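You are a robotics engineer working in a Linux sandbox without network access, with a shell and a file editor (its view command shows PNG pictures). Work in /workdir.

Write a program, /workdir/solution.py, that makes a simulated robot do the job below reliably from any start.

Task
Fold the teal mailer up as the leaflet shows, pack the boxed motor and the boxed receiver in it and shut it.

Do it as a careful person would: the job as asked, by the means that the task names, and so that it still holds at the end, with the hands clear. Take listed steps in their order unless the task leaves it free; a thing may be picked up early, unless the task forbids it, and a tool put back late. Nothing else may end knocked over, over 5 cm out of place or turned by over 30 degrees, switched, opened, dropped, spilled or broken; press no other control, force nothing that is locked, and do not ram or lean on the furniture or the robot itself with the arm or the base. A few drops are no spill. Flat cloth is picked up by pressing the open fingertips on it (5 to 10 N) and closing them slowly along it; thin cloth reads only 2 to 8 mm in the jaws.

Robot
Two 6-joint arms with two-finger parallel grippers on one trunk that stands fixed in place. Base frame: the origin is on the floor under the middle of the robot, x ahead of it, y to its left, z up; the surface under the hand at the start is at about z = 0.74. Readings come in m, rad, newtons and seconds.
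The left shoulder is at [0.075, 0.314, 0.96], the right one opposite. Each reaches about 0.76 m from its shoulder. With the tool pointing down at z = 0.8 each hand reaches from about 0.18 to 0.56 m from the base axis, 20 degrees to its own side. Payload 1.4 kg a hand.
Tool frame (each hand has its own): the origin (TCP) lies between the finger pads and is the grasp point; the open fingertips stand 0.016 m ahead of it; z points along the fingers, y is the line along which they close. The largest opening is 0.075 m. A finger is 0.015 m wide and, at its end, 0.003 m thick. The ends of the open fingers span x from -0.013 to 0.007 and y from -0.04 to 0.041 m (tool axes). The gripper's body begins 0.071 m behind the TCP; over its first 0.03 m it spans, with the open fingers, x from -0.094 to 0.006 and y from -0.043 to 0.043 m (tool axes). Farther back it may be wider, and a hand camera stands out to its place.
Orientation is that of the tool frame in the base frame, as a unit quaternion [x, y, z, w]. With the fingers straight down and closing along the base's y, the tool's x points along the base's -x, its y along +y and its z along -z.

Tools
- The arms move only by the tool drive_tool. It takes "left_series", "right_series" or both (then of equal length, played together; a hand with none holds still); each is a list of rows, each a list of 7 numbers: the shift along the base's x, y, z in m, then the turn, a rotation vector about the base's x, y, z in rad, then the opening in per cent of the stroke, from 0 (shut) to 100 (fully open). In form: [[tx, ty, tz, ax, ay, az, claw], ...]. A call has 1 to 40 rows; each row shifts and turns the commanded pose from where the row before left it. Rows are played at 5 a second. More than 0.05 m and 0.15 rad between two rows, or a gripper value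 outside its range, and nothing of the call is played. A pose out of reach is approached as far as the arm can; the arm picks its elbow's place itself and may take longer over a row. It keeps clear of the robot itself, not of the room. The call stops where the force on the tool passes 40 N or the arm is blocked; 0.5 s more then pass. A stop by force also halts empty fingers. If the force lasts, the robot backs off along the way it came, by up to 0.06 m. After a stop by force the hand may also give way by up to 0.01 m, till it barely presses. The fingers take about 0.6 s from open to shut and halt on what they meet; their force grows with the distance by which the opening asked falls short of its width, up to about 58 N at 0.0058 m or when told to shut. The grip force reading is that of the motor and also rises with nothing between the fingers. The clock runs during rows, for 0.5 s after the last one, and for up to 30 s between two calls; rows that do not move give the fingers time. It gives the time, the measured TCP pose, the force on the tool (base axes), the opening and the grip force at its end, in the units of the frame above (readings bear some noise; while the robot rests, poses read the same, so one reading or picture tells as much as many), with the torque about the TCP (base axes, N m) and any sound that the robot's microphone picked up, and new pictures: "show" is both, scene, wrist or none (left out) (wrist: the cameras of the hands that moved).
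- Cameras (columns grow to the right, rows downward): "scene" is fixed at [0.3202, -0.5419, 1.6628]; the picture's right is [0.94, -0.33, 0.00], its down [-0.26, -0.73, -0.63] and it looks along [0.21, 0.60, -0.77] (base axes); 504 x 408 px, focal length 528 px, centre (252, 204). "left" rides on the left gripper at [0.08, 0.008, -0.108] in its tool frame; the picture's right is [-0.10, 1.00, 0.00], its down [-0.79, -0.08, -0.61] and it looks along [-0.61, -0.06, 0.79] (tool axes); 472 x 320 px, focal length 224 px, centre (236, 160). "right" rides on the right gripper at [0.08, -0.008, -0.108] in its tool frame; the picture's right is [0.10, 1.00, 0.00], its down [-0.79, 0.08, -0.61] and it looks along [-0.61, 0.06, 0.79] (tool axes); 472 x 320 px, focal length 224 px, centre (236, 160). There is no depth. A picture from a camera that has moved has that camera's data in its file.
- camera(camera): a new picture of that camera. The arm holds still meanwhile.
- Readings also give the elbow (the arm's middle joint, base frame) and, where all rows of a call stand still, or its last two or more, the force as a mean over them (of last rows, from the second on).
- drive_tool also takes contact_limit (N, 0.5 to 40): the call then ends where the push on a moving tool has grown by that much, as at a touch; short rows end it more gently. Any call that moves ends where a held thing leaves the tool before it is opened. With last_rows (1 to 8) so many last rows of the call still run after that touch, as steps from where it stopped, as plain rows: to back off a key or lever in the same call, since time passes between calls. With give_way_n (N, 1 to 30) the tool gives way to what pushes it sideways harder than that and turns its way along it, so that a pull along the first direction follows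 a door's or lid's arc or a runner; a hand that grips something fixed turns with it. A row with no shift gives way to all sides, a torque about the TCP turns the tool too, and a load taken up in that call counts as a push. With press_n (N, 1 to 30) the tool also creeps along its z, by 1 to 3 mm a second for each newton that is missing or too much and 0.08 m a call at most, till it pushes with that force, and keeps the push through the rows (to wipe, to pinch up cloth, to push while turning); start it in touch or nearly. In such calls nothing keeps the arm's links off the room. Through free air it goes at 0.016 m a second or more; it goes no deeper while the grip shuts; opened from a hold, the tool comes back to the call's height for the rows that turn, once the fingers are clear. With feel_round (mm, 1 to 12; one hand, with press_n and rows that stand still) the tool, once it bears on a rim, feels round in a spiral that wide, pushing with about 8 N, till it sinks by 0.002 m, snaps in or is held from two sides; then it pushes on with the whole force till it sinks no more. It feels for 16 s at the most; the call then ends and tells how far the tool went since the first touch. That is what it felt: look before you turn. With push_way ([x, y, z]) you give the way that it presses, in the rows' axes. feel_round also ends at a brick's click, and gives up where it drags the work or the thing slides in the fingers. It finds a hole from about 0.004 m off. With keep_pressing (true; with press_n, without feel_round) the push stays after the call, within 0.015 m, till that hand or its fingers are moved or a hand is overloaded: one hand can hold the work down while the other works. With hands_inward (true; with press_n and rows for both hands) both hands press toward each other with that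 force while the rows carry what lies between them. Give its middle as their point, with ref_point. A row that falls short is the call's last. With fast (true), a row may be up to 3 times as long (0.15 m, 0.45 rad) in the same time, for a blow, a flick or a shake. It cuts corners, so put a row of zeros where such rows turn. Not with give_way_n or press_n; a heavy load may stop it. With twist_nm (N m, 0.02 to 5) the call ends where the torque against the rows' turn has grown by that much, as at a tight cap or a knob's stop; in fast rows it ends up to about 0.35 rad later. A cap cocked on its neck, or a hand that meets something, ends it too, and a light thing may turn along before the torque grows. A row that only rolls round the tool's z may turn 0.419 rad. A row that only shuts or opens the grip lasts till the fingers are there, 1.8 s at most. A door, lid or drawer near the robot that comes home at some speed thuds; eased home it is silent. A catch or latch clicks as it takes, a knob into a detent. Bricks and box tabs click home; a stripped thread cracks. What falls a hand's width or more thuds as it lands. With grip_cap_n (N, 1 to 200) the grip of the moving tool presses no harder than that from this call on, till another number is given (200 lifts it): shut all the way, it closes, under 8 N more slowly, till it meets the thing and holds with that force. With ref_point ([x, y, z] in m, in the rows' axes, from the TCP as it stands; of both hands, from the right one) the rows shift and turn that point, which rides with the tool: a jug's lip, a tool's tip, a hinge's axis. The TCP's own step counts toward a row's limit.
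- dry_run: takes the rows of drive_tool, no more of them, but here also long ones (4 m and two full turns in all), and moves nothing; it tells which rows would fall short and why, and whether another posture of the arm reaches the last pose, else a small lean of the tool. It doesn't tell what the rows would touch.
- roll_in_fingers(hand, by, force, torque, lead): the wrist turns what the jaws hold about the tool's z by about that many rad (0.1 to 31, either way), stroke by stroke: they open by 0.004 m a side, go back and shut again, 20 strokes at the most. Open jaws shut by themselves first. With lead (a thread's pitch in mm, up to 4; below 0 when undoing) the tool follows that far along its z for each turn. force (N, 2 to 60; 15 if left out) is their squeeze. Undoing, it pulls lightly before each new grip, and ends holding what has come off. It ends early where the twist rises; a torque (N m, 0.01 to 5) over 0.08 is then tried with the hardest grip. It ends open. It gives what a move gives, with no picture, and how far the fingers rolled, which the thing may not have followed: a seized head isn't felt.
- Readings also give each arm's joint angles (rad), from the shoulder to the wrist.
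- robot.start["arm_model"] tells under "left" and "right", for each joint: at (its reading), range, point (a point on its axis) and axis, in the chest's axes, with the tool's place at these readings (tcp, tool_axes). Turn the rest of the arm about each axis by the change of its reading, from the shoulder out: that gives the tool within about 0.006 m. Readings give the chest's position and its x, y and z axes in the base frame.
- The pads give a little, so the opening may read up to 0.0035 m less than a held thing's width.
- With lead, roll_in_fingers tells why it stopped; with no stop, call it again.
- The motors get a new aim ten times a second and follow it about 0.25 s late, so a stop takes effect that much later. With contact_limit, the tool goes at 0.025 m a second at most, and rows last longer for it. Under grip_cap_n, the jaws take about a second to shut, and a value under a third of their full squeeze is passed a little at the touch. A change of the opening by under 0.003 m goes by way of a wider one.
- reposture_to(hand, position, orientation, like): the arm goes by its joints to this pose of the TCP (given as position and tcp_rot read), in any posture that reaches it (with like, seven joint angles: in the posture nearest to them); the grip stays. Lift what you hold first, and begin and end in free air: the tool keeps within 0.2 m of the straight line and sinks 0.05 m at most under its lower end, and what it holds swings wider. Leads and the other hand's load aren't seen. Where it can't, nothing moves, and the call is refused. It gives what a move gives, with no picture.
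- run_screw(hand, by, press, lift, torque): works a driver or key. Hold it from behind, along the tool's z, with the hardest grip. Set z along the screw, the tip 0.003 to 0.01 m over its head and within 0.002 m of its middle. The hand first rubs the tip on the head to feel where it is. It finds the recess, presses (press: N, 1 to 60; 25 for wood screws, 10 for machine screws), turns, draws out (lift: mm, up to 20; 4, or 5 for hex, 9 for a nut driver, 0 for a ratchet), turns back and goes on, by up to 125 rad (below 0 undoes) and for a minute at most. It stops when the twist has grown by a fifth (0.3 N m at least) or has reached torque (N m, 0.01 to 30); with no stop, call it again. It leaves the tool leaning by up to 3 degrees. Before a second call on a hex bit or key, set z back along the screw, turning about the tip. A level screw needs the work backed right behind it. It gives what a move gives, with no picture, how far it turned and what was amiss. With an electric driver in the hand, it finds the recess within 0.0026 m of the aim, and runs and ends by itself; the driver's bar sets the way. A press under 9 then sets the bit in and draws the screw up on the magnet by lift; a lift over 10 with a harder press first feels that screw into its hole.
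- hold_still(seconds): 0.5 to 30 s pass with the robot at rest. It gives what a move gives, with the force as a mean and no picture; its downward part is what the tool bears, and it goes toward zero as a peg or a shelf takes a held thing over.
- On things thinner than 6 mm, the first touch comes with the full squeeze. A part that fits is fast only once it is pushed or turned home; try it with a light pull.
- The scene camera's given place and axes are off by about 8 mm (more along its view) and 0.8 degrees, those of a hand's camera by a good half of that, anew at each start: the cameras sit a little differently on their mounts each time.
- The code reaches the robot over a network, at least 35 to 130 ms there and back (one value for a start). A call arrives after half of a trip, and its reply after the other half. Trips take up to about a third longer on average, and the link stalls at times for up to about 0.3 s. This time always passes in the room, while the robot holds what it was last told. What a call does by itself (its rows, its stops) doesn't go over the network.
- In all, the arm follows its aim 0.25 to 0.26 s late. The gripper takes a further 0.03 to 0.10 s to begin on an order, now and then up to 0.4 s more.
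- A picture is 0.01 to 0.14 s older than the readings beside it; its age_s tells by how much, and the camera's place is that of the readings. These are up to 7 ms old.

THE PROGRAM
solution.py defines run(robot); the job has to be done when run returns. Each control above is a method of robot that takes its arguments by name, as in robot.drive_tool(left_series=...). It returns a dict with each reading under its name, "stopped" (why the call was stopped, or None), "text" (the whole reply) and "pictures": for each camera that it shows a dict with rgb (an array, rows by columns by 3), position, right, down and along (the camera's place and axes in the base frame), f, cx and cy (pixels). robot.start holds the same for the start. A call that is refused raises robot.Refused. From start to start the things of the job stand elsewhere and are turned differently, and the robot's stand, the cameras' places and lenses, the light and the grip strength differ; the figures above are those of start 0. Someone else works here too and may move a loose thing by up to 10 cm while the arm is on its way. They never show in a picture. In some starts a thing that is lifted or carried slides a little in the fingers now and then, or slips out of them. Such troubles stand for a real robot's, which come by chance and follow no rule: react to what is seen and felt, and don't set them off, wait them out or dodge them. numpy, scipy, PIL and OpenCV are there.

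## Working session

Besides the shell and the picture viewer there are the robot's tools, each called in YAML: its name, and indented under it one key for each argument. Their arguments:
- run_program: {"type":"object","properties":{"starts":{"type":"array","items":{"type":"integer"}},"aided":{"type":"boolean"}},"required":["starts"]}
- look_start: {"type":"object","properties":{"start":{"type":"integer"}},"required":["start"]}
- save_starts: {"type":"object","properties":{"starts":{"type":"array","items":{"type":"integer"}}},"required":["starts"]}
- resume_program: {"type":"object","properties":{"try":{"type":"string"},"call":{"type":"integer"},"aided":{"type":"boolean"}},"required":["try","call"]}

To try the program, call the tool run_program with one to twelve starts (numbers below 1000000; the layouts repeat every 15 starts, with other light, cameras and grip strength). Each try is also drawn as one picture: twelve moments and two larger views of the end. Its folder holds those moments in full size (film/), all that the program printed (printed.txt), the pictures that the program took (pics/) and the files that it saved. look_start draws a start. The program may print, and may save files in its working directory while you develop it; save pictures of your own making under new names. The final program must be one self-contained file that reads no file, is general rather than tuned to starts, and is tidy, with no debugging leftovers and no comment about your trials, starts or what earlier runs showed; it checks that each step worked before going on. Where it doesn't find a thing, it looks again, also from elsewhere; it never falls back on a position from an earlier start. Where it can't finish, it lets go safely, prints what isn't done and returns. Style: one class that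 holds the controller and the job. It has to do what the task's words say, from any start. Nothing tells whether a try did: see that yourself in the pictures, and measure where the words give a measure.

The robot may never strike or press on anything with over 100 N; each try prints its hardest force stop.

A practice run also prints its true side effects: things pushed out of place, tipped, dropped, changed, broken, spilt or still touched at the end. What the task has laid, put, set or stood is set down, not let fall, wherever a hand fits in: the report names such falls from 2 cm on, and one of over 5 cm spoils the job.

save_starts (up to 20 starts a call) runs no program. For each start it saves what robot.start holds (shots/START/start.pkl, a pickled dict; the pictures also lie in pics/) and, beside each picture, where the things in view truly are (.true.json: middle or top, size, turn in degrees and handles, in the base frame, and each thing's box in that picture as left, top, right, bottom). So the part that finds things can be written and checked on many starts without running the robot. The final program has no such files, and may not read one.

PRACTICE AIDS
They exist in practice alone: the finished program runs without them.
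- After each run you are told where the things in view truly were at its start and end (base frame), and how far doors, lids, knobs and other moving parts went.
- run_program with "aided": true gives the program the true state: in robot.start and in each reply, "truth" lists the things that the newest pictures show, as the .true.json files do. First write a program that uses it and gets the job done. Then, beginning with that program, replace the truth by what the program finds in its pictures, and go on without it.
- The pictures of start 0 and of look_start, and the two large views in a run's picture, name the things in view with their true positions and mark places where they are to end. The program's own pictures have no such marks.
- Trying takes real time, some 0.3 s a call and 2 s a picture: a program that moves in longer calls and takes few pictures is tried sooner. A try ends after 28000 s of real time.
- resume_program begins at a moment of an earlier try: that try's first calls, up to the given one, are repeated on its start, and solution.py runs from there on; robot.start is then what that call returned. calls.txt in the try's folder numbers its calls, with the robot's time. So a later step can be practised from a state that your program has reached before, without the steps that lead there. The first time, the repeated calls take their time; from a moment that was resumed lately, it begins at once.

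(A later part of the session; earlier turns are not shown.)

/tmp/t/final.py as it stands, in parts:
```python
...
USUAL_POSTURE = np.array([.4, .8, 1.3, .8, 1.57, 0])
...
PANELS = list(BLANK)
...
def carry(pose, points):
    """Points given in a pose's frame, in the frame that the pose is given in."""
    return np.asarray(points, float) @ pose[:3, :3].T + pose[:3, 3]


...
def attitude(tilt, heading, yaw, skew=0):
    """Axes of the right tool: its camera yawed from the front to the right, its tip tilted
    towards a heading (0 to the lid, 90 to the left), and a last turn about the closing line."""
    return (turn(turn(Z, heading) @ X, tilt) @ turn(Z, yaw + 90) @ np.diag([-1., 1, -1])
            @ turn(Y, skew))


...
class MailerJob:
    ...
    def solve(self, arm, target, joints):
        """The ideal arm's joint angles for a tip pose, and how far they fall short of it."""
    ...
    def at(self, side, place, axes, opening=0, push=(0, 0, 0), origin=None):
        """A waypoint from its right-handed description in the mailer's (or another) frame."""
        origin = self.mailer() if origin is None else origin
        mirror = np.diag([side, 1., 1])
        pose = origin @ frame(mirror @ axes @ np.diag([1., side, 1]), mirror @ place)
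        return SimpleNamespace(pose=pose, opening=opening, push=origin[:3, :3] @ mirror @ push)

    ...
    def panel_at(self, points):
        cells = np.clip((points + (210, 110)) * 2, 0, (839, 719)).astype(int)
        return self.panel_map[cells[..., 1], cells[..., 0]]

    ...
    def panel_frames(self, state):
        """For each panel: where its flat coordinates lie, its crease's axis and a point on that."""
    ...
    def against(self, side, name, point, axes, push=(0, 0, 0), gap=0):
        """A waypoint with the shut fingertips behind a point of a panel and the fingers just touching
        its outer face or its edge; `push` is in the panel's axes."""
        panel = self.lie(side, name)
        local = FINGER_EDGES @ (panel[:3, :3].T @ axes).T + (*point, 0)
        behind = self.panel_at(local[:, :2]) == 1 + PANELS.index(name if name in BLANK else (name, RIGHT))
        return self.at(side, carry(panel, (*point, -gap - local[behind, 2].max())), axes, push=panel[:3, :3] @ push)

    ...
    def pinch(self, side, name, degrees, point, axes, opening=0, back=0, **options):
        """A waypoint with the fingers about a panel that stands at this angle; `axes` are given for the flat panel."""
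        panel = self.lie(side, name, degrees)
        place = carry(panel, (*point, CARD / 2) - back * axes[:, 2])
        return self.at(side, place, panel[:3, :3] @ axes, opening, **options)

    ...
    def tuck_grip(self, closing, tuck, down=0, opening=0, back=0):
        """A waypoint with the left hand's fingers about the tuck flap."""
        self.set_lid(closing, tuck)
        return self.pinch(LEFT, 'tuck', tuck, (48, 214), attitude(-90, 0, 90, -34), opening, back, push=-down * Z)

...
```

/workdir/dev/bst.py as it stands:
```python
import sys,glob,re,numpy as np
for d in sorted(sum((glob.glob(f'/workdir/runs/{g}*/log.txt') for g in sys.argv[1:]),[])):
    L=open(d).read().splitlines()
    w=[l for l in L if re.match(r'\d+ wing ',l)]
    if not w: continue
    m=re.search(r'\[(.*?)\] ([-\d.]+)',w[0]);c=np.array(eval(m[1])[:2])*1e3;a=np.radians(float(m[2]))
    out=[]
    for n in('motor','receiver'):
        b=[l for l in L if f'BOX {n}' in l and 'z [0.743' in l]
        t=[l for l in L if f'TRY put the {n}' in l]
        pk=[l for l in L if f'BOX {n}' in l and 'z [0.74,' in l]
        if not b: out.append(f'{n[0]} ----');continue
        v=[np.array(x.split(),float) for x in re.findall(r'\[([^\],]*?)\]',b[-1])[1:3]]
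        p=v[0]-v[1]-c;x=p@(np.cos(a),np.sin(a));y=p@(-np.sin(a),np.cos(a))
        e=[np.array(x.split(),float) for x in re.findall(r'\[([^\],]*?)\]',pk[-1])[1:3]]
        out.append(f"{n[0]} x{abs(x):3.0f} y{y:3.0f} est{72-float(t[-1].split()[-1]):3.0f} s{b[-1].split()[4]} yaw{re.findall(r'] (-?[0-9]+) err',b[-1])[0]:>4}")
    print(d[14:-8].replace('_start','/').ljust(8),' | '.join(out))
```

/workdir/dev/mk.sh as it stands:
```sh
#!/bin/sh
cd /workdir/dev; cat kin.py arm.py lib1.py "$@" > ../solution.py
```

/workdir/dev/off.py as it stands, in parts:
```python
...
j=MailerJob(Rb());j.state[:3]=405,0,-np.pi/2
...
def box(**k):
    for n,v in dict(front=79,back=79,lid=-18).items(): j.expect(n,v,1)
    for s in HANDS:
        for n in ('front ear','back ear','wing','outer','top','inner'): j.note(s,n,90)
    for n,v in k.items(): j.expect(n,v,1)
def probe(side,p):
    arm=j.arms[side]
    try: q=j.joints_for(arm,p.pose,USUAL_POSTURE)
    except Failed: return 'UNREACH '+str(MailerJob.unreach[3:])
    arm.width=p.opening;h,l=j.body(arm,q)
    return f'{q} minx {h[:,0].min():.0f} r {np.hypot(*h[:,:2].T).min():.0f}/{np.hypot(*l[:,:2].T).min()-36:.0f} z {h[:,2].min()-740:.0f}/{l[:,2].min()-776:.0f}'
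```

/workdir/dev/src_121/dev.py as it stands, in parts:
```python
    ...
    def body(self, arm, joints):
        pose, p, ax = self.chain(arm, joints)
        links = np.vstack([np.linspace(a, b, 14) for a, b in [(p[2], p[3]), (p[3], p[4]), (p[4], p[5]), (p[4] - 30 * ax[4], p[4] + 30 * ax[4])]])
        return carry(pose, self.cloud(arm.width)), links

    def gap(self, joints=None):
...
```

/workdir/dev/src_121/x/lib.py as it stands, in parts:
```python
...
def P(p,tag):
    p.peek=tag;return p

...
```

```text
truly, at the end (base frame, m): teal mailer right wall top middle [0.404, -0.091, 0.799], turned to 88.3 degrees (shut 90.0, open 0.0); teal mailer left wall top middle [0.392, 0.069, 0.799], turned to 89.1 degrees (shut 90.0, open 0.0); teal mailer right lid wing middle [0.407, -0.083, 0.776], turned to 88.9 degrees (shut 90.0, open 0.0); teal mailer right outer wall middle [0.404, -0.094, 0.77], turned to 89.5 degrees (shut 90.0, open 0.0); teal mailer right inner wall middle [0.403, -0.087, 0.771], turned to 91.0 degrees (shut 90.0, open 0.0); teal mailer left lid wing middle [0.396, 0.061, 0.776], turned to 90.7 degrees (shut 90.0, open 0.0); teal mailer left outer wall middle [0.392, 0.072, 0.77], turned to 89.5 degrees (shut 90.0, open 0.0); teal mailer left inner wall middle [0.392, 0.065, 0.771], turned to 90.2 degrees (shut 90.0, open 0.0); teal mailer lid middle [0.4, -0.011, 0.797], turned to 93.3 degrees (shut 90.0, open 0.0); teal mailer back wall middle [0.443, -0.008, 0.77], turned to 89.2 degrees (shut 90.0, open 0.0); teal mailer front wall middle [0.354, -0.014, 0.77], turned to 91.3 degrees (shut 90.0, open 0.0); guard post middle [0.34, -0.415, 0.784], turned -90.0 degrees; leaflet middle [0.746, -0.054, 0.873], turned -85.0 degrees; guard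 ring middle [0.484, -0.467, 0.748], turned 0.0 degrees; guard post middle [0.34, -0.46, 0.784], turned -90.0 degrees; red thumb nut middle [0.266, -0.403, 0.747], turned -90.0 degrees
truly, parts that move: teal mailer lid turns from 90 (shut) to 0 (open) degrees: -0 at the start, -41.6 to 102.7 on the way, 93.3 at the end; teal mailer left front ear turns from 90 (shut) to 0 (open) degrees: -0 at the start, -8.1 to 153.4 on the way, 89.3 at the end; teal mailer tuck flap turns from 90 (shut) to 0 (open) degrees: -0 at the start, -3.3 to 104.3 on the way, 86.1 at the end; teal mailer left lid wing turns from 90 (shut) to 0 (open) degrees: 0 at the start, 0 to 152.3 on the way, 90.7 at the end; teal mailer front wall turns from 90 (shut) to 0 (open) degrees: 0 at the start, 0 to 138.7 on the way, 91.3 at the end; teal mailer back wall turns from 90 (shut) to 0 (open) degrees: -0 at the start, -0 to 98.8 on the way, 89.2 at the end; teal mailer left outer wall turns from 90 (shut) to 0 (open) degrees: -0 at the start, -0 to 90.9 on the way, 89.5 at the end; teal mailer left wall top turns from 90 (shut) to 0 (open) degrees: -0 at the start, -0 to 91 on the way, 89.1 at the end
The mailer is folded, packed and shut.

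start 144: the program ran to its end; ended at 988 s after 505 calls; force stops 0; side effects: none; picture: runs/122_start144/film.png
truly, at the start (base frame, m): teal mailer middle [0.472, -0.129, 0.741], turned -139.0 degrees; boxed motor middle [0.514, 0.189, 0.75], turned 75.0 degrees; teal mailer inside top [0.475, -0.132, 0.743], turned -139.0 degrees; boxed receiver middle [0.397, -0.391, 0.748], turned 28.0 degrees; pink drone battery middle [0.42, 0.42, 0.753], turned -93.0 degrees; stubby aerial middle [0.418, 0.51, 0.761], turned -90.0 degrees; teal mailer right inner wall middle [0.341, -0.244, 0.741], turned to -0.0 degrees (shut 90.0, open 0.0); teal mailer right wall top middle [0.364, -0.224, 0.741], turned to -0.0 degrees (shut 90.0, open 0.0); teal mailer right outer wall middle [0.388, -0.203, 0.741], turned to -0.0 degrees (shut 90.0, open 0.0); teal mailer right front ear middle [0.351, -0.141, 0.741], turned to -0.0 degrees (shut 90.0, open 0.0); purple thumb nut middle [0.418, 0.563, 0.748], turned -90.0 degrees; teal mailer right back ear middle [0.445, -0.248, 0.741], turned to 0.0 degrees (shut 90.0, open 0.0); yellow push-on propeller middle [0.548, 0.408, 0.748], turned -39.0 degrees; teal mailer right lid wing middle [0.498, -0.298, 0.741], turned to 0.0 degrees (shut 90.0, open 0.0); teal mailer front wall middle [0.424, -0.074, 0.741], turned to 0.0 degrees (shut 90.0, open 0.0); teal mailer back wall middle [0.52, -0.183, 0.741], turned to -0.0 degrees (shut 90.0, open 0.0)
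truly, at the end (base frame, m): teal mailer right wall top middle [0.409, -0.08, 0.799], turned to 84.3 degrees (shut 90.0, open 0.0); teal mailer left wall top middle [0.387, 0.079, 0.799], turned to 85.3 degrees (shut 90.0, open 0.0); teal mailer right lid wing middle [0.41, -0.071, 0.779], turned to 90.2 degrees (shut 90.0, open 0.0); teal mailer right outer wall middle [0.409, -0.083, 0.77], turned to 89.5 degrees (shut 90.0, open 0.0); teal mailer right inner wall middle [0.408, -0.076, 0.771], turned to 94.9 degrees (shut 90.0, open 0.0); teal mailer left lid wing middle [0.391, 0.072, 0.779], turned to 89.6 degrees (shut 90.0, open 0.0); teal mailer left outer wall middle [0.387, 0.082, 0.77], turned to 89.5 degrees (shut 90.0, open 0.0); teal mailer left inner wall middle [0.388, 0.075, 0.771], turned to 94.0 degrees (shut 90.0, open 0.0); teal mailer lid middle [0.401, 0.0, 0.799], turned to 89.8 degrees (shut 90.0, open 0.0); teal mailer back wall middle [0.443, 0.006, 0.77], turned to 89.0 degrees (shut 90.0, open 0.0); teal mailer front wall middle [0.355, -0.006, 0.77], turned to 91.3 degrees (shut 90.0, open 0.0); pink drone battery middle [0.42, 0.42, 0.753], turned -93.0 degrees; yellow push-on propeller middle [0.548, 0.408, 0.748], turned -39.0 degrees; yellow push-on propeller middle [0.674, 0.412, 0.748], turned -8.0 degrees; guard post middle [0.49, -0.515, 0.784], turned -90.0 degrees; red thumb nut middle [0.416, -0.503, 0.747], turned -90.0 degrees
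truly, parts that move: teal mailer right inner wall turns from 90 (shut) to 0 (open) degrees: -0 at the start, -0 to 111.3 on the way, 94.9 at the end; teal mailer right wall top turns from 90 (shut) to 0 (open) degrees: -0 at the start, -0 to 89.4 on the way, 84.3 at the end; teal mailer right outer wall turns from 90 (shut) to 0 (open) degrees: -0 at the start, -0.1 to 90.5 on the way, 89.5 at the end; teal mailer right front ear turns from 90 (shut) to 0 (open) degrees: -0 at the start, -4 to 162 on the way, 89.3 at the end; teal mailer right back ear turns from 90 (shut) to 0 (open) degrees: 0 at the start, 0 to 144.4 on the way, 89.2 at the end; teal mailer right lid wing turns from 90 (shut) to 0 (open) degrees: 0 at the start, 0 to 151.2 on the way, 90.2 at the end; teal mailer front wall turns from 90 (shut) to 0 (open) degrees: 0 at the start, 0 to 136.6 on the way, 91.3 at the end; teal mailer back wall turns from 90 (shut) to 0 (open) degrees: -0 at the start, -0 to 98.9 on the way, 89 at the end
The mailer is folded, packed and shut.

start 145: the program ran to its end; ended at 993 s after 509 calls; force stops 0; side effects: none; picture: runs/122_start145/film.png
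truly, at the start (base frame, m): teal mailer middle [0.391, 0.068, 0.741], turned -76.0 degrees; boxed motor middle [0.548, 0.307, 0.75], turned 119.0 degrees; teal mailer inside top [0.395, 0.068, 0.743], turned -76.0 degrees; boxed receiver middle [0.587, -0.097, 0.748], turned 71.0 degrees; red thumb nut middle [0.366, -0.403, 0.747], turned -90.0 degrees; red thumb nut middle [0.366, -0.455, 0.747], turned -90.0 degrees; guard post middle [0.44, -0.415, 0.784], turned -90.0 degrees; guard post middle [0.44, -0.46, 0.784], turned -90.0 degrees; guard post middle [0.44, -0.505, 0.784], turned -90.0 degrees; brass spacer block middle [0.366, -0.535, 0.746], turned -87.0 degrees; pink drone battery middle [0.37, 0.52, 0.753], turned -93.0 degrees; stubby aerial middle [0.368, 0.61, 0.761], turned -90.0 degrees; purple thumb nut middle [0.368, 0.663, 0.748], turned -90.0 degrees; load cell middle [0.366, -0.696, 0.753], turned -90.0 degrees; guard ring middle [0.584, -0.467, 0.748], turned 0.0 degrees; yellow push-on propeller middle [0.498, 0.508, 0.748], turned -39.0 degrees
truly, at the end (base frame, m): teal mailer right wall top middle [0.41, -0.081, 0.799], turned to 87.7 degrees (shut 90.0, open 0.0); teal mailer left wall top middle [0.392, 0.079, 0.799], turned to 88.0 degrees (shut 90.0, open 0.0); teal mailer right outer wall middle [0.41, -0.084, 0.77], turned to 89.5 degrees (shut 90.0, open 0.0); teal mailer right lid wing middle [0.412, -0.072, 0.776], turned to 90.0 degrees (shut 90.0, open 0.0); teal mailer right inner wall middle [0.409, -0.077, 0.771], turned to 91.5 degrees (shut 90.0, open 0.0); teal mailer left lid wing middle [0.397, 0.071, 0.776], turned to 88.9 degrees (shut 90.0, open 0.0); teal mailer left outer wall middle [0.392, 0.082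, 0.77], turned to 89.5 degrees (shut 90.0, open 0.0); teal mailer left inner wall middle [0.393, 0.075, 0.771], turned to 91.2 degrees (shut 90.0, open 0.0); teal mailer lid middle [0.403, -0.001, 0.797], turned to 93.1 degrees (shut 90.0, open 0.0); teal mailer back wall middle [0.445, 0.004, 0.77], turned to 89.2 degrees (shut 90.0, open 0.0); teal mailer front wall middle [0.357, -0.006, 0.77], turned to 91.3 degrees (shut 90.0, open 0.0); guard post middle [0.44, -0.415, 0.784], turned -90.0 degrees; red thumb nut middle [0.366, -0.403, 0.747], turned -90.0 degrees; leaflet middle [0.774, -0.061, 0.873], turned -101.0 degrees; guard post middle [0.44, -0.46, 0.784], turned -90.0 degrees; red thumb nut middle [0.366, -0.455, 0.747], turned -90.0 degrees
truly, parts that move: teal mailer left front ear turns from 90 (shut) to 0 (open) degrees: -0 at the start, -5.8 to 157.6 on the way, 89.3 at the end; teal mailer left wall top turns from 90 (shut) to 0 (open) degrees: -0 at the start, -0 to 90.4 on the way, 88 at the end; teal mailer left inner wall turns from 90 (shut) to 0 (open) degrees: -0 at the start, -0 to 111.8 on the way, 91.2 at the end; teal mailer left outer wall turns from 90 (shut) to 0 (open) degrees: -0 at the start, -0 to 91.6 on the way, 89.5 at the end; teal mailer left back ear turns from 90 (shut) to 0 (open) degrees: 0 at the start, 0 to 149.6 on the way, 89.3 at the end; teal mailer front wall turns from 90 (shut) to 0 (open) degrees: 0 at the start, 0 to 137.5 on the way, 91.3 at the end; teal mailer right front ear turns from 90 (shut) to 0 (open) degrees: -0 at the start, -5.8 to 157.7 on the way, 89.3 at the end; teal mailer right inner wall turns from 90 (shut) to 0 (open) degrees: -0 at the start, -0 to 111.1 on the way, 91.5 at the end
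The mailer is folded, packed and shut.

start 146: the program ran to its end; ended at 1011 s after 498 calls; force stops 0; side effects: none; picture: runs/122_start146/film.png
truly, at the start (base frame, m): teal mailer middle [0.485, -0.05, 0.741], turned -88.0 degrees; boxed motor middle [0.521, 0.229, 0.75], turned -107.0 degrees; teal mailer inside top [0.489, -0.05, 0.743], turned -88.0 degrees; boxed receiver middle [0.601, -0.247, 0.748], turned -136.0 degrees; stubby aerial middle [0.418, 0.51, 0.761], turned -90.0 degrees; pink drone battery middle [0.42, 0.42, 0.753], turned -93.0 degrees; purple thumb nut middle [0.418, 0.563, 0.748], turned -90.0 degrees; red thumb nut middle [0.416, -0.503, 0.747], turned -90.0 degrees; red thumb nut middle [0.416, -0.555, 0.747], turned -90.0 degrees; guard post middle [0.49, -0.515, 0.784], turned -90.0 degrees; guard post middle [0.49, -0.56, 0.784], turned -90.0 degrees; brass spacer block middle [0.416, -0.635, 0.746], turned -87.0 degrees; yellow push-on propeller middle [0.548, 0.408, 0.748], turned -39.0 degrees; guard post middle [0.49, -0.605, 0.784], turned -90.0 degrees; red push-on propeller middle [0.548, 0.533, 0.748], turned -70.0 degrees; top plate middle [0.418, 0.725, 0.746], turned -88.0 degrees
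truly, at the end (base frame, m): teal mailer right wall top middle [0.392, -0.097, 0.799], turned to 85.4 degrees (shut 90.0, open 0.0); teal mailer left wall top middle [0.376, 0.062, 0.799], turned to 86.5 degrees (shut 90.0, open 0.0); teal mailer right outer wall middle [0.392, -0.101, 0.77], turned to 89.5 degrees (shut 90.0, open 0.0); teal mailer right inner wall middle [0.392, -0.093, 0.771], turned to 93.9 degrees (shut 90.0, open 0.0); teal mailer left lid wing middle [0.381, 0.055, 0.776], turned to 88.9 degrees (shut 90.0, open 0.0); teal mailer left outer wall middle [0.376, 0.066, 0.77], turned to 89.5 degrees (shut 90.0, open 0.0); teal mailer left inner wall middle [0.377, 0.059, 0.771], turned to 92.8 degrees (shut 90.0, open 0.0); teal mailer lid middle [0.386, -0.017, 0.797], turned to 93.3 degrees (shut 90.0, open 0.0); teal mailer back wall middle [0.429, -0.013, 0.77], turned to 89.2 degrees (shut 90.0, open 0.0); teal mailer front wall middle [0.341, -0.022, 0.77], turned to 91.3 degrees (shut 90.0, open 0.0); pink drone battery middle [0.42, 0.42, 0.753], turned -93.0 degrees; yellow push-on propeller middle [0.548, 0.408, 0.748], turned -39.0 degrees; guard post middle [0.49, -0.515, 0.784], turned -90.0 degrees; red thumb nut middle [0.416, -0.503, 0.747], turned -90.0 degrees; yellow push-on propeller middle [0.674, 0.412, 0.748], turned -8.0 degrees; stubby aerial middle [0.418, 0.51, 0.761], turned -90.0 degrees
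truly, parts that move: teal mailer right front ear turns from 90 (shut) to 0 (open) degrees: -0 at the start, -5.6 to 153.3 on the way, 89.3 at the end; teal mailer front wall turns from 90 (shut) to 0 (open) degrees: 0 at the start, 0 to 137.5 on the way, 91.3 at the end; teal mailer left front ear turns from 90 (shut) to 0 (open) degrees: -0 at the start, -5.6 to 156.8 on the way, 89.3 at the end; teal mailer right wall top turns from 90 (shut) to 0 (open) degrees: -0 at the start, -0 to 89.4 on the way, 85.4 at the end; teal mailer left inner wall turns from 90 (shut) to 0 (open) degrees: -0 at the start, -0 to 106.8 on the way, 92.8 at the end; teal mailer right outer wall turns from 90 (shut) to 0 (open) degrees: -0 at the start, -0.1 to 90.4 on the way, 89.5 at the end; teal mailer right inner wall turns from 90 (shut) to 0 (open) degrees: -0 at the start, -0 to 111.4 on the way, 93.9 at the end; teal mailer left wall top turns from 90 (shut) to 0 (open) degrees: -0 at the start, -0 to 87.9 on the way, 86.5 at the end
The mailer is folded, packed and shut.

start 147: the program ran to its end; ended at 1011 s after 511 calls; force stops 0; side effects: none; picture: runs/122_start147/film.png
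truly, at the start (base frame, m): teal mailer middle [0.383, -0.101, 0.741], turned -4.0 degrees; boxed motor middle [0.324, 0.246, 0.75], turned -78.0 degrees; teal mailer inside top [0.383, -0.097, 0.743], turned -4.0 degrees; boxed receiver middle [0.451, -0.274, 0.748], turned 162.0 degrees; teal mailer front wall middle [0.378, -0.173, 0.741], turned to 0.0 degrees (shut 90.0, open 0.0); teal mailer left front ear middle [0.279, -0.164, 0.741], turned to -0.0 degrees (shut 90.0, open 0.0); teal mailer left lid wing middle [0.302, 0.05, 0.741], turned to 0.0 degrees (shut 90.0, open 0.0); teal mailer left back ear middle [0.29, -0.022, 0.741], turned to 0.0 degrees (shut 90.0, open 0.0); teal mailer left outer wall middle [0.271, -0.092, 0.741], turned to -0.0 degrees (shut 90.0, open 0.0); teal mailer right front ear middle [0.476, -0.18, 0.741], turned to -0.0 degrees (shut 90.0, open 0.0); teal mailer left wall top middle [0.24, -0.09, 0.741], turned to -0.0 degrees (shut 90.0, open 0.0); teal mailer lid middle [0.394, 0.043, 0.741], turned to -0.0 degrees (shut 90.0, open 0.0); teal mailer back wall middle [0.389, -0.028, 0.741], turned to -0.0 degrees (shut 90.0, open 0.0); teal mailer left inner wall middle [0.209, -0.087, 0.741], turned to -0.0 degrees (shut 90.0, open 0.0); teal mailer right outer wall middle [0.495, -0.109, 0.741], turned to -0.0 degrees (shut 90.0, open 0.0); teal mailer tuck flap middle [0.399, 0.111, 0.741], turned to -0.0 degrees (shut 90.0, open 0.0)
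truly, at the end (base frame, m): teal mailer right wall top middle [0.396, -0.079, 0.799], turned to 83.5 degrees (shut 90.0, open 0.0); teal mailer left wall top middle [0.379, 0.08, 0.799], turned to 84.9 degrees (shut 90.0, open 0.0); teal mailer right lid wing middle [0.398, -0.071, 0.778], turned to 88.8 degrees (shut 90.0, open 0.0); teal mailer right outer wall middle [0.396, -0.082, 0.77], turned to 89.5 degrees (shut 90.0, open 0.0); teal mailer left lid wing middle [0.383, 0.071, 0.778], turned to 93.5 degrees (shut 90.0, open 0.0); teal mailer right inner wall middle [0.395, -0.075, 0.772], turned to 95.8 degrees (shut 90.0, open 0.0); teal mailer left outer wall middle [0.379, 0.084, 0.77], turned to 89.5 degrees (shut 90.0, open 0.0); teal mailer left inner wall middle [0.38, 0.077, 0.771], turned to 94.4 degrees (shut 90.0, open 0.0); teal mailer lid middle [0.39, 0.001, 0.799], turned to 90.8 degrees (shut 90.0, open 0.0); teal mailer back wall middle [0.432, 0.005, 0.77], turned to 89.1 degrees (shut 90.0, open 0.0); teal mailer front wall middle [0.344, -0.004, 0.77], turned to 91.3 degrees (shut 90.0, open 0.0); leaflet middle [0.759, -0.032, 0.873], turned -92.0 degrees; yellow push-on propeller middle [0.398, 0.458, 0.748], turned -39.0 degrees; guard post middle [0.34, -0.465, 0.784], turned -90.0 degrees; red thumb nut middle [0.266, -0.453, 0.747], turned -90.0 degrees; pink drone battery middle [0.27, 0.47, 0.753], turned -93.0 degrees
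truly, parts that move: teal mailer front wall turns from 90 (shut) to 0 (open) degrees: 0 at the start, 0 to 135.1 on the way, 91.3 at the end; teal mailer left front ear turns from 90 (shut) to 0 (open) degrees: -0 at the start, -1.5 to 151.6 on the way, 89.3 at the end; teal mailer left lid wing turns from 90 (shut) to 0 (open) degrees: 0 at the start, 0 to 157.7 on the way, 93.5 at the end; teal mailer left back ear turns from 90 (shut) to 0 (open) degrees: 0 at the start, 0 to 150.4 on the way, 89.3 at the end; teal mailer left outer wall turns from 90 (shut) to 0 (open) degrees: -0 at the start, -0 to 92.2 on the way, 89.5 at the end; teal mailer right front ear turns from 90 (shut) to 0 (open) degrees: -0 at the start, -1.5 to 163.3 on the way, 89.3 at the end; teal mailer left wall top turns from 90 (shut) to 0 (open) degrees: -0 at the start, -0 to 86.9 on the way, 84.9 at the end; teal mailer lid turns from 90 (shut) to 0 (open) degrees: -0 at the start, -38.5 to 105 on the way, 90.8 at the end
The mailer is folded, packed and shut.
```

```bash
cd /workdir; python3 dev/bst.py 122; grep -h -E "reseat|TRY set" runs/122_*/log.txt; grep -E "TRY fold the left wing" -A40 runs/122_start210/log.txt | cut -c1-150 | head -24; echo; grep -E "receiver" runs/122_start139/log.txt | cut -c1-260 | head -12; echo; grep -h -E "lid most|TRY stand the lid" runs/12[12]_*/log.txt | cut -c1-90
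```

```text
122/142  m x 31 y -2 est 32 s1.00 yaw   2 | r x 32 y -1 est 31 s1.00 yaw  92
122/143  m x 34 y -1 est 30 s0.99 yaw   0 | r x 30 y -4 est 31 s1.00 yaw  93
122/144  m x 34 y -2 est 33 s1.00 yaw   1 | r x 31 y-10 est 31 s0.97 yaw  93
122/145  m x 35 y -1 est 34 s1.00 yaw   2 | r x 31 y -6 est 32 s0.95 yaw  91
122/146  m x 35 y -3 est 32 s1.00 yaw   1 | r x 34 y -4 est 32 s0.99 yaw  90
122/147  m x 33 y -2 est 31 s1.00 yaw   1 | r x 30 y -7 est 34 s1.00 yaw  90
122/210  m x 34 y -1 est 42 s1.00 yaw   2 | r x 28 y -6 est 34 s0.92 yaw  90
122/211  m x 31 y -1 est 35 s1.00 yaw  93 | r x 33 y  2 est 39 s0.99 yaw  91
122/212  m x 30 y -3 est 35 s1.00 yaw   3 | r x 22 y  1 est 32 s0.97 yaw  90
339 reseat motor [-41.7  -5.6]
353 TRY set the motor clear of the walls 0 margin 7.9
390 reseat receiver [38.9 -7.4]
404 TRY set the receiver clear of the walls 0 margin 7.3
361 reseat motor [14.3 -5.1]
375 TRY set the motor clear of the walls 0 margin 3.7
423 TRY fold the left wing in 0 margin 10.5
423 MARK wings t=826
426 LOOK [-1] 0.67/139 [420.2   3.4] -86.7 d [-1.  -1.8] front=78(79) back=81(78) lid=-23(-22) Rfe=91(89) Rbe=90(89) Rw=87(87) Ro=89(89) Rt=90(85) Ri=
430 tuck pinched 6.50 [0.422, 0.009, 0.742] -86.0 front=78.8 back=78.5 lid=-27.8 tuck=31.0 Rfe=89.2 Rbe=89.2 Rw=87.0 Ro=89.4 Rt=84.5 Ri=96.0 Lfe=89.2 
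433 tuck most [0.422, 0.009, 0.741] -86.0 front=78.8 back=78.4 lid=-25.8 tuck=105.2 Rfe=89.2 Rbe=89.2 Rw=86.9 Ro=89.4 Rt=84.3 Ri=96.2 Lbe=89.2 Lw=94.9
442 LOOK [1, -1] 0.77/256 [419.5   6.5] -86.4 d [-0.7  3.1] front=78 back=79 lid=-23(-19) tuck=61~8(62) Rfe=90 Rbe=90~3(89) Rw=87(87) Ro=89(89) Rt=90~
442 TRY fold the tuck flap 0 margin 6.0
446 tuck pinched 2.10 [0.425, 0.008, 0.742] -86.0 back=78.4 lid=-19.1 tuck=58.0 Rbe=89.2 Rw=86.9 Ro=89.4 Rt=83.6 Ri=95.6 Lbe=89.2 Lw=94.8 Lo=89.3 Lt=8
449 lid most [0.363, 0.009, 0.741] -85.0 front=78.7 back=78.4 lid=-9.2 tuck=89.0 Rw=86.9 Rt=83.6 Lfe=89.2 Lbe=89.2 Lw=94.8 Lo=89.3 Lt=85.1 Li=94.2
456 LOOK [1, -1] 0.77/338 [366.9   4.1] -87.2 d [-52.6  -2.4] front=78 back=79 lid=-18(-17) tuck=63(62) Rfe=90~3 Rbe=90~3(89) Rw=87(87) Ro=89(89) Rt=9
456 TRY stand the lid upright 0 margin -11.3
460 tuck pinched 2.20 [0.372, 0.004, 0.742] -87.0 back=78.5 lid=-16.9 tuck=62.8 Rbe=89.2 Rw=86.9 Rt=83.6 Lfe=89.2 Lbe=89.2 Lw=94.8 Lo=89.3 Lt=85.0 Li=
461 LEAN [-1] 4.73
463 lid most [0.312, 0.006, 0.741] -84.0 front=78.8 back=78.5 lid=-10.6 tuck=86.2 Rw=86.9 Rt=83.6 Lfe=89.2 Lbe=89.2 Lw=94.8 Lo=89.3 Lt=85.0 Li=94.2
470 LOOK [1, -1] 0.79/307 [318.3   0.1] -87.7 d [-48.6  -3.9] front=78 back=79 lid=-15(-17) tuck=56(62) Rfe=90~3 Rbe=90~3(89) Rw=87(87) Ro=89(89) Rt=9
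470 TRY stand the lid upright 1 margin -9.5
470 FAILED fold_flaps could not stand the lid upright 
483 END [0.32, 0.001, 0.741] -87.0 lid=-16.8 tuck=61.9 Rbe=89.2 Rw=86.9 Ro=89.4 Rt=83.5 Ri=95.7 Lbe=89.2 Lw=94.8 Lo=89.4 Lt=85.0 Li=94.3

28 BOX receiver [0, 1, -1] 1.00 [ 496.5 -450. ] 88 err [-3.5  5. ] -2 z [0.74, 0.756] 
45 BOX receiver [1] 1.23 [ 498.  -452.7] 93 err [-2.   2.3] 3 z [0.74, 0.756] 
344 BOX receiver [1] 1.22 [ 496.2 -446.3] 92 err [-3.8  8.7] 2 z [0.74, 0.756] 
344 pack receiver {'side': 1, 'quarter': 0, 'skew': -10, 'width': 36, 'cost': np.float64(3.0430487161853375)}
346 BOX receiver [1] 1.28 [ 498.  -445.8] 91 err [-2.   9.2] 1 z [0.74, 0.756] 
356 TROUBLE put the receiver in the mailer the right hand cannot reach its place ('UNREACH', 'right', array([366.,  43.,  83.]), array([-0.19,  0.68,  1.46,  1.13,  1.68,  2.5 ]), 0)
369 TRY put the receiver in the mailer 0 margin -382.2
371 BOX receiver [1] 1.20 [ 493.4 -445.7] 92 err [-3.6  7.3] 3 z [0.74, 0.756] 
371 pack receiver {'side': 1, 'quarter': 0, 'skew': -10, 'width': 36, 'cost': np.float64(3.0201269169208818)}
373 BOX receiver [1] 1.21 [ 494.9 -443.7] 90 err [-2.1  9.3] 2 z [0.74, 0.756] 
383 TROUBLE put the receiver in the mailer the right hand cannot reach its place ('UNREACH', 'right', array([372.,  43.,  83.]), array([-0.21,  0.68,  1.46,  1.12,  1.69,  2.41]), 0)
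396 TRY put the receiver in the mailer 1 margin -379.6

464 lid most [0.408, 0.013, 0.741] -86.0 front=80.5 back=79.6 lid=14.4 tuck=65.4 Rw=90.6 R
471 TRY stand the lid upright 0 margin 10.4
573 lid most [0.408, 0.014, 0.741] -86.0 front=81.7 back=80.1 lid=16.0 tuck=63.7 Rw=88.6 R
580 TRY stand the lid upright 0 margin 10.2
431 lid most [0.4, 0.005, 0.741] -86.0 front=80.8 back=80.2 lid=15.9 tuck=62.9 Rw=90.0 Rt=
438 TRY stand the lid upright 0 margin 13.5
442 lid most [0.401, 0.011, 0.741] -86.0 front=80.4 back=79.6 lid=19.2 tuck=60.9 Rw=93.4 R
449 TRY stand the lid upright 0 margin 11.9
463 lid most [0.416, 0.006, 0.741] -88.0 front=80.7 back=80.4 lid=17.9 tuck=61.5 Rw=90.8 R
470 TRY stand the lid upright 0 margin 12.7
456 lid most [0.382, 0.007, 0.741] -85.0 front=79.1 back=78.4 lid=17.3 tuck=64.4 Rw=91.5 R
463 TRY stand the lid upright 0 margin 9.0
442 lid most [0.417, 0.005, 0.741] -88.0 front=80.7 back=79.9 lid=14.2 tuck=65.2 Rw=94.0 R
449 TRY stand the lid upright 0 margin 9.8
438 lid most [0.373, -0.003, 0.741] -85.0 front=78.9 back=77.0 lid=1.7 tuck=81.2 Rw=91.0 R
445 TRY stand the lid upright 0 margin -1.3
452 lid most [0.371, -0.008, 0.741] -88.0 front=78.9 back=77.1 lid=33.4 tuck=43.6 Rw=91.0 
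459 TRY stand the lid upright 1 margin 19.4
426 lid most [0.396, 0.008, 0.741] -88.0 front=80.1 back=80.0 lid=15.3 tuck=63.9 Rw=92.8 R
433 TRY stand the lid upright 0 margin 11.4
448 lid most [0.406, -0.007, 0.741] -91.0 front=81.1 back=79.7 lid=15.7 tuck=64.0 Rw=88.4 
455 TRY stand the lid upright 0 margin 9.7
434 lid most [0.401, 0.007, 0.741] -86.0 front=81.2 back=80.4 lid=19.5 tuck=59.6 Rw=94.1 R
441 TRY stand the lid upright 0 margin 11.3
496 lid most [0.407, -0.001, 0.741] -88.0 front=81.0 back=80.8 lid=14.6 tuck=64.7 Rw=87.7 
503 TRY stand the lid upright 0 margin 12.0
445 lid most [0.407, 0.011, 0.741] -86.0 front=79.4 back=78.7 lid=15.4 tuck=66.1 Rw=90.3 R
452 TRY stand the lid upright 0 margin 9.3
449 lid most [0.412, 0.009, 0.741] -86.0 front=81.3 back=80.2 lid=12.3 tuck=67.1 Rw=90.1 R
456 TRY stand the lid upright 0 margin 10.4
438 lid most [0.396, -0.008, 0.741] -89.0 front=79.6 back=79.4 lid=8.4 tuck=71.9 Rw=86.1 R
445 TRY stand the lid upright 0 margin 6.9
451 lid most [0.401, 0.013, 0.741] -86.0 front=79.7 back=78.3 lid=11.2 tuck=70.0 Rw=87.4 R
458 TRY stand the lid upright 0 margin 10.1
449 lid most [0.363, 0.009, 0.741] -85.0 front=78.7 back=78.4 lid=-9.2 tuck=89.0 Rw=86.9 R
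456 TRY stand the lid upright 0 margin -11.3
463 lid most [0.312, 0.006, 0.741] -84.0 front=78.8 back=78.5 lid=-10.6 tuck=86.2 Rw=86.9 
470 TRY stand the lid upright 1 margin -9.5
471 lid most [0.422, 0.002, 0.741] -88.0 front=80.5 back=80.5 lid=23.5 tuck=55.3 Rw=91.1 R
478 TRY stand the lid upright 0 margin 13.5
471 lid most [0.399, 0.004, 0.741] -85.0 front=80.2 back=79.9 lid=22.5 tuck=57.3 Rw=87.9 R
478 TRY stand the lid upright 0 margin 11.3
```

```bash
cd /workdir; cat dev/off.py; sed -n 1,94p src/1_arm.py; grep -n -A14 "def hold_front_wall\|def stand_by" src/*.py | cut -d- -f3-
```

```text
"offline job: from off import *  -> j, G"
import pickle,runpy,numpy as np,os,subprocess
subprocess.run('OUT=/tmp/t/s.py /workdir/src/mk.py',shell=True)
G=runpy.run_path('/tmp/t/s.py');globals().update({k:v for k,v in G.items() if not k.startswith('__')})
class Rb: start=pickle.load(open('/workdir/shots/3/start.pkl','rb'))
j=MailerJob(Rb());j.state[:3]=405,0,-np.pi/2
np.set_printoptions(precision=2,suppress=True,linewidth=200)
def box(**k):
    for n,v in dict(front=79,back=79,lid=-18).items(): j.expect(n,v,1)
    for s in HANDS:
        for n in ('front ear','back ear','wing','outer','top','inner'): j.note(s,n,90)
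    for n,v in k.items(): j.expect(n,v,1)
def probe(side,p):
    arm=j.arms[side]
    try: q=j.joints_for(arm,p.pose,USUAL_POSTURE)
    except Failed: return 'UNREACH '+str(MailerJob.unreach[3:])
    arm.width=p.opening;h,l=j.body(arm,q)
    return f'{q} minx {h[:,0].min():.0f} r {np.hypot(*h[:,:2].T).min():.0f}/{np.hypot(*l[:,:2].T).min()-36:.0f} z {h[:,2].min()-740:.0f}/{l[:,2].min()-776:.0f}'
    # ---- The arms' geometry ----

    def new_arm(self, side):
        """An arm's geometry, its errors as far as they are known, and what it was last told."""
        model = self.reading['arm_model'][HANDS[side]]
        chest = np.array(self.reading['chest position']) * 1e3
        axes = np.array(model['axis'])[JOINTS]
        tool = frame(Rotation.from_matrix(np.array(model['tool_axes']).T).as_matrix(),
                     np.array(model['tcp']) * 1e3 + chest) @ frame(place=TIP_AHEAD * Z)
        arm = SimpleNamespace(
            side=side, name=HANDS[side], zero=np.array(model['at'])[JOINTS], tool=tool,
            limits=np.array(model['range'])[JOINTS], axes=axes / np.linalg.norm(axes, axis=1)[:, None],
            points=np.array(model['point'])[JOINTS] * 1e3 + chest, errors=np.zeros(len(ERROR_SPREAD)),
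            local=np.zeros(6), way=np.zeros(6), force=np.zeros(3))
        arm.limits[2] = ELBOW_RANGE
        arm.screws = np.array([(hinge(axis, point, np.pi / 2) - hinge(axis, point, -np.pi / 2)) / 2
                               for axis, point in zip(arm.axes, arm.points)])
        arm.opening = min(STROKE, self.reading[arm.name + '_gripper_width'] * 1e3)
        self.read_arm(arm)
        arm.aim, arm.wanted = arm.read, arm.joints
        arm.goal = self.true_pose(arm, arm.joints)
        arm.mount = np.linalg.inv(arm.read) @ self.given_camera(self.reading['pictures'][arm.name])
        return arm

    def read_arm(self, arm):
        """Take an arm's tip pose, joint angles and opening from the newest reading."""
        reading = self.reading
        arm.read = frame(Rotation.from_quat(reading[arm.name + '_tcp_rot']).as_matrix(),
                         np.array(reading[arm.name + '_position']) * 1e3) @ frame(place=TIP_AHEAD * Z)
        arm.joints = self.solve(arm, arm.read, np.array(reading[arm.name + '_joint angles'])[JOINTS])[0]
        arm.width = reading[arm.name + '_gripper_width'] * 1e3

    @staticmethod
    def chain(arm, joints):
        """The ideal arm's tip pose, with a point on each joint's axis and those axes."""
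        angles = (joints - arm.zero)[:, None, None]
        links = np.eye(4) + np.sin(angles) * arm.screws + (1 - np.cos(angles)) * (arm.screws @ arm.screws)
        for index in range(1, 6):
            links[index] = links[index - 1] @ links[index]
        points = (links[:, :3, :3] @ arm.points[..., None])[..., 0] + links[:, :3, 3]
        return links[5] @ arm.tool, points, (links[:, :3, :3] @ arm.axes[..., None])[..., 0]

    def levers(self, arm, joints):
        """How the tip moves with each joint."""
        pose, points, axes = self.chain(arm, joints)
        return cross(axes, pose[:3, 3] - points)

    def solve(self, arm, target, joints):
        """The ideal arm's joint angles for a tip pose, and how far they fall short of it."""
        scale = np.r_[1, 1, 1, 200, 200, 200]
        for _ in range(50):
            pose, points, axes = self.chain(arm, joints)
            miss = twist_between(pose, target) * scale
            if np.linalg.norm(miss) < .01:
                break
            slope = np.hstack([cross(axes, pose[:3, 3] - points), 200 * axes]).T
            step = np.linalg.solve(slope.T @ slope + 10 * np.eye(6), slope.T @ miss)
            joints = joints + step * min(1, .4 / np.abs(step).max())
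        return joints, np.linalg.norm(miss)

    def joint_errors(self, arm, joints, errors):
        """By how much the joints truly stand off their readings."""
        pose, points, axes = self.chain(arm, joints)
        middles = np.vstack([(points[1:4] + points[2:5]) / 2, carry(pose, (-35, 0, -130))])
        levers = np.einsum('jk,jki->ji', LINK_WEIGHTS, middles - points[1:5, None])
        result = errors[:6] + errors[6:12] * (joints - USUAL_POSTURE)
        result[1:5] += errors[12:16] * cross(levers, axes[1:5])[:, 2]
        return result

    @staticmethod
    def base_error(errors):
        middle = frame(place=(400, 0, TABLE))
        return nudge(middle, errors[16:22]) @ np.linalg.inv(middle)

    def true_pose(self, arm, joints, errors=None):
        """Where the tip truly is at these readings."""
        errors = arm.errors if errors is None else errors
        pose = self.chain(arm, joints + self.joint_errors(arm, joints, errors))[0]
        return nudge(self.base_error(errors) @ pose, arm.local)

    def joints_for(self, arm, pose, near):
        """The readings at which the tip truly has this pose."""
        ideal = np.linalg.inv(self.base_error(arm.errors)) @ nudge(pose, -arm.local)
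        true, miss = self.solve(arm, ideal, near)
        joints = true - self.joint_errors(arm, true, arm.errors)
        joints = true - self.joint_errors(arm, joints, arm.errors)
        if miss > .5 or (joints < arm.limits[:, 0] + .03).any() or (joints > arm.limits[:, 1] - .03).any():
            MailerJob.unreach = ('UNREACH', arm.name, carry(np.linalg.inv(self.mailer()), pose[:3, 3]).round(), joints.round(2), round(miss))  #D
            raise Failed(f'the {arm.name} hand cannot reach its place')
        return joints

    def trunk_room(self, arm, joints):
        """How far a hand stays ahead of the robot's trunk."""
        corners = carry(self.chain(arm, joints)[0], self.hand_corners)
src/6_walls.py:157:    def stand_by(self, side):
        """Take a hand to where it is clear of the mailer and sees it."""
        self.move({side: [self.at(side, (190, -20, 130), attitude(30, 70, 20), origin=self.square_frame(self.state))]})

    def fold_ears(self, side):
        """Fold both ears of one side, while the other hand holds the front wall."""
        self.slide_mailer(self.target)
        rest = self.angle('front')
        self.stand_by(side)
        self.hold_front_wall(-side)
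        for wall in ('front', 'back'):
            if self.angle((wall + ' ear', side)) < 75:
                self.fold_ear(side, wall)
        self.release(-side, -44.5, 89 - rest)
        self.expect('front', rest, 5)

src/6_walls.py:174:    def hold_front_wall(self, side, degrees=89):
        """Take the front wall between the fingers, stand it upright and press it down on the table."""
        def grip(degrees, opening=0, back=0, down=0):
            self.expect('front', degrees, 3)
            return self.pinch(side, 'front', degrees, (38, -80), axes, opening, back, push=-down * Z)

        rest, axes = self.angle('front'), attitude(90, 0, 90, -40)
        self.move({side: [grip(rest, 30, 80), grip(rest, 30, 40)]})
        self.move({side: [grip(rest, 30), grip(rest, 12), grip(rest, 0), grip(rest, 0)]}, 10)
        self.log('front held', self.arms[side].width)  #D
        self.require_card(side, 'front wall')
        self.move({side: [grip(degrees, down=3), grip(degrees, down=12)]}, 5)
```

```bash
cd /workdir/dev; cat > /tmp/t/tl.py <<'E'
import sys;sys.path.insert(0,'/workdir/dev')
from off import *
from scipy.spatial import cKDTree
j.state[0]=420;box()
def pts(names):
    fr=j.panel_frames(j.state)[0];P=[]
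    g=np.stack(np.meshgrid(np.arange(-200,201,2.),np.arange(-100,240,2.)),-1).reshape(-1,2);own=j.panel_at(g)
    for n in names:
        k=PANELS.index(n);q=g[own==k+1];P.append(carry(fr[k],np.c_[q,np.full(len(q),1.5)]))
    return cKDTree(np.vstack(P))
H={'clamp-19':j.at(1,(79.7,-19,46),attitude(1.5,90,0,-52),10),'clamp-28':j.at(1,(79.7,-28,46),attitude(1.5,90,0,-52),10),
 'front':j.pinch(1,'front',79,(38,-80),attitude(90,0,90,-40)),'front55':j.pinch(1,'front',79,(38,-80),attitude(90,0,90,-55)),
 'pad':j.against(1,'front',(-20,-86),attitude(50,25,75,-12)),'stop90':j.against(1,'front',(-20,-80),attitude(54,90,0)),'stop65':j.against(1,'front',(-25,-70),attitude(55,65,10)),'stop50':j.against(1,'front',(-25,-70),attitude(55,50,20))}
for n,h in H.items():
    print(n,probe(1,h));q=j.solve(j.arms[1],h.pose,USUAL_POSTURE)[0];j.arms[1].width=h.opening;o=[]
    for c,t,op,b in [(-30,58,0,0),(-15,64,0,0),(3,62,0,0),(10,55,0,0),(20,48,0,0),(3,56,30,50)]:
        p=j.tuck_grip(c,t,0,op,b);j.arms[-1].width=op;ql=j.solve(j.arms[-1],p.pose,USUAL_POSTURE)[0]
        o.append('%d: gap %.0f card %.0f'%(c,j.gap([q,ql]),pts(['lid','tuck',('wing',1)]).query(j.body(j.arms[1],q)[0])[0].min()))
    print('   ',' | '.join(o))
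E
time python3 /tmp/t/tl.py
```

```text
clamp-19 [ 0.77  0.42  2.4  -0.44  2.14  0.55] minx 216 r 224/222 z 36/135
    -30: gap 66 card 53 | -15: gap 38 card 41 | 3: gap 27 card 14 | 10: gap 23 card 4 | 20: gap 19 card 2 | 3: gap 41 card 16
clamp-28 [ 0.79  0.4   2.43 -0.44  2.15  0.57] minx 207 r 215/218 z 36/135
    -30: gap 74 card 61 | -15: gap 41 card 49 | 3: gap 30 card 23 | 10: gap 26 card 12 | 20: gap 20 card 1 | 3: gap 42 card 25
front [ 0.57  0.43  2.27 -0.12  1.09 -0.93] minx 295 r 296/249 z 33/139
    -30: gap 64 card 54 | -15: gap 33 card 41 | 3: gap 19 card 26 | 10: gap 19 card 20 | 20: gap 15 card 7 | 3: gap 59 card 26
front55 [ 0.45  0.49  2.38 -0.42  0.81 -0.93] minx 295 r 301/267 z 16/118
    -30: gap 89 card 57 | -15: gap 59 card 44 | 3: gap 40 card 30 | 10: gap 41 card 25 | 20: gap 37 card 11 | 3: gap 81 card 30
pad [ 0.99  0.58  2.44 -0.86  1.88 -0.56] minx 187 r 188/179 z 31/110
    -30: gap 98 card 113 | -15: gap 36 card 100 | 3: gap 1 card 87 | 10: gap 2 card 79 | 20: gap 1 card 62 | 3: gap 7 card 87
stop90 [ 0.57  0.69  2.33 -0.52  0.82  0.83] minx 181 r 193/259 z 20/71
    -30: gap 95 card 70 | -15: gap 69 card 57 | 3: gap 65 card 42 | 10: gap 64 card 37 | 20: gap 54 card 29 | 3: gap 99 card 42
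stop65 [ 0.67  0.64  2.48 -0.89  1.2   0.68] minx 167 r 180/238 z 14/85
    -30: gap 96 card 63 | -15: gap 60 card 52 | 3: gap 34 card 35 | 10: gap 36 card 29 | 20: gap 35 card 21 | 3: gap 78 card 35
stop50 [ 0.75  0.59  2.45 -0.85  1.47  0.45] minx 190 r 200/225 z 9/103
    -30: gap 79 card 54 | -15: gap 32 card 42 | 3: gap 2 card 27 | 10: gap 6 card 24 | 20: gap 9 card 21 | 3: gap 47 card 27
real	0m2.359s
user	0m2.101s
sys	0m0.179s
```

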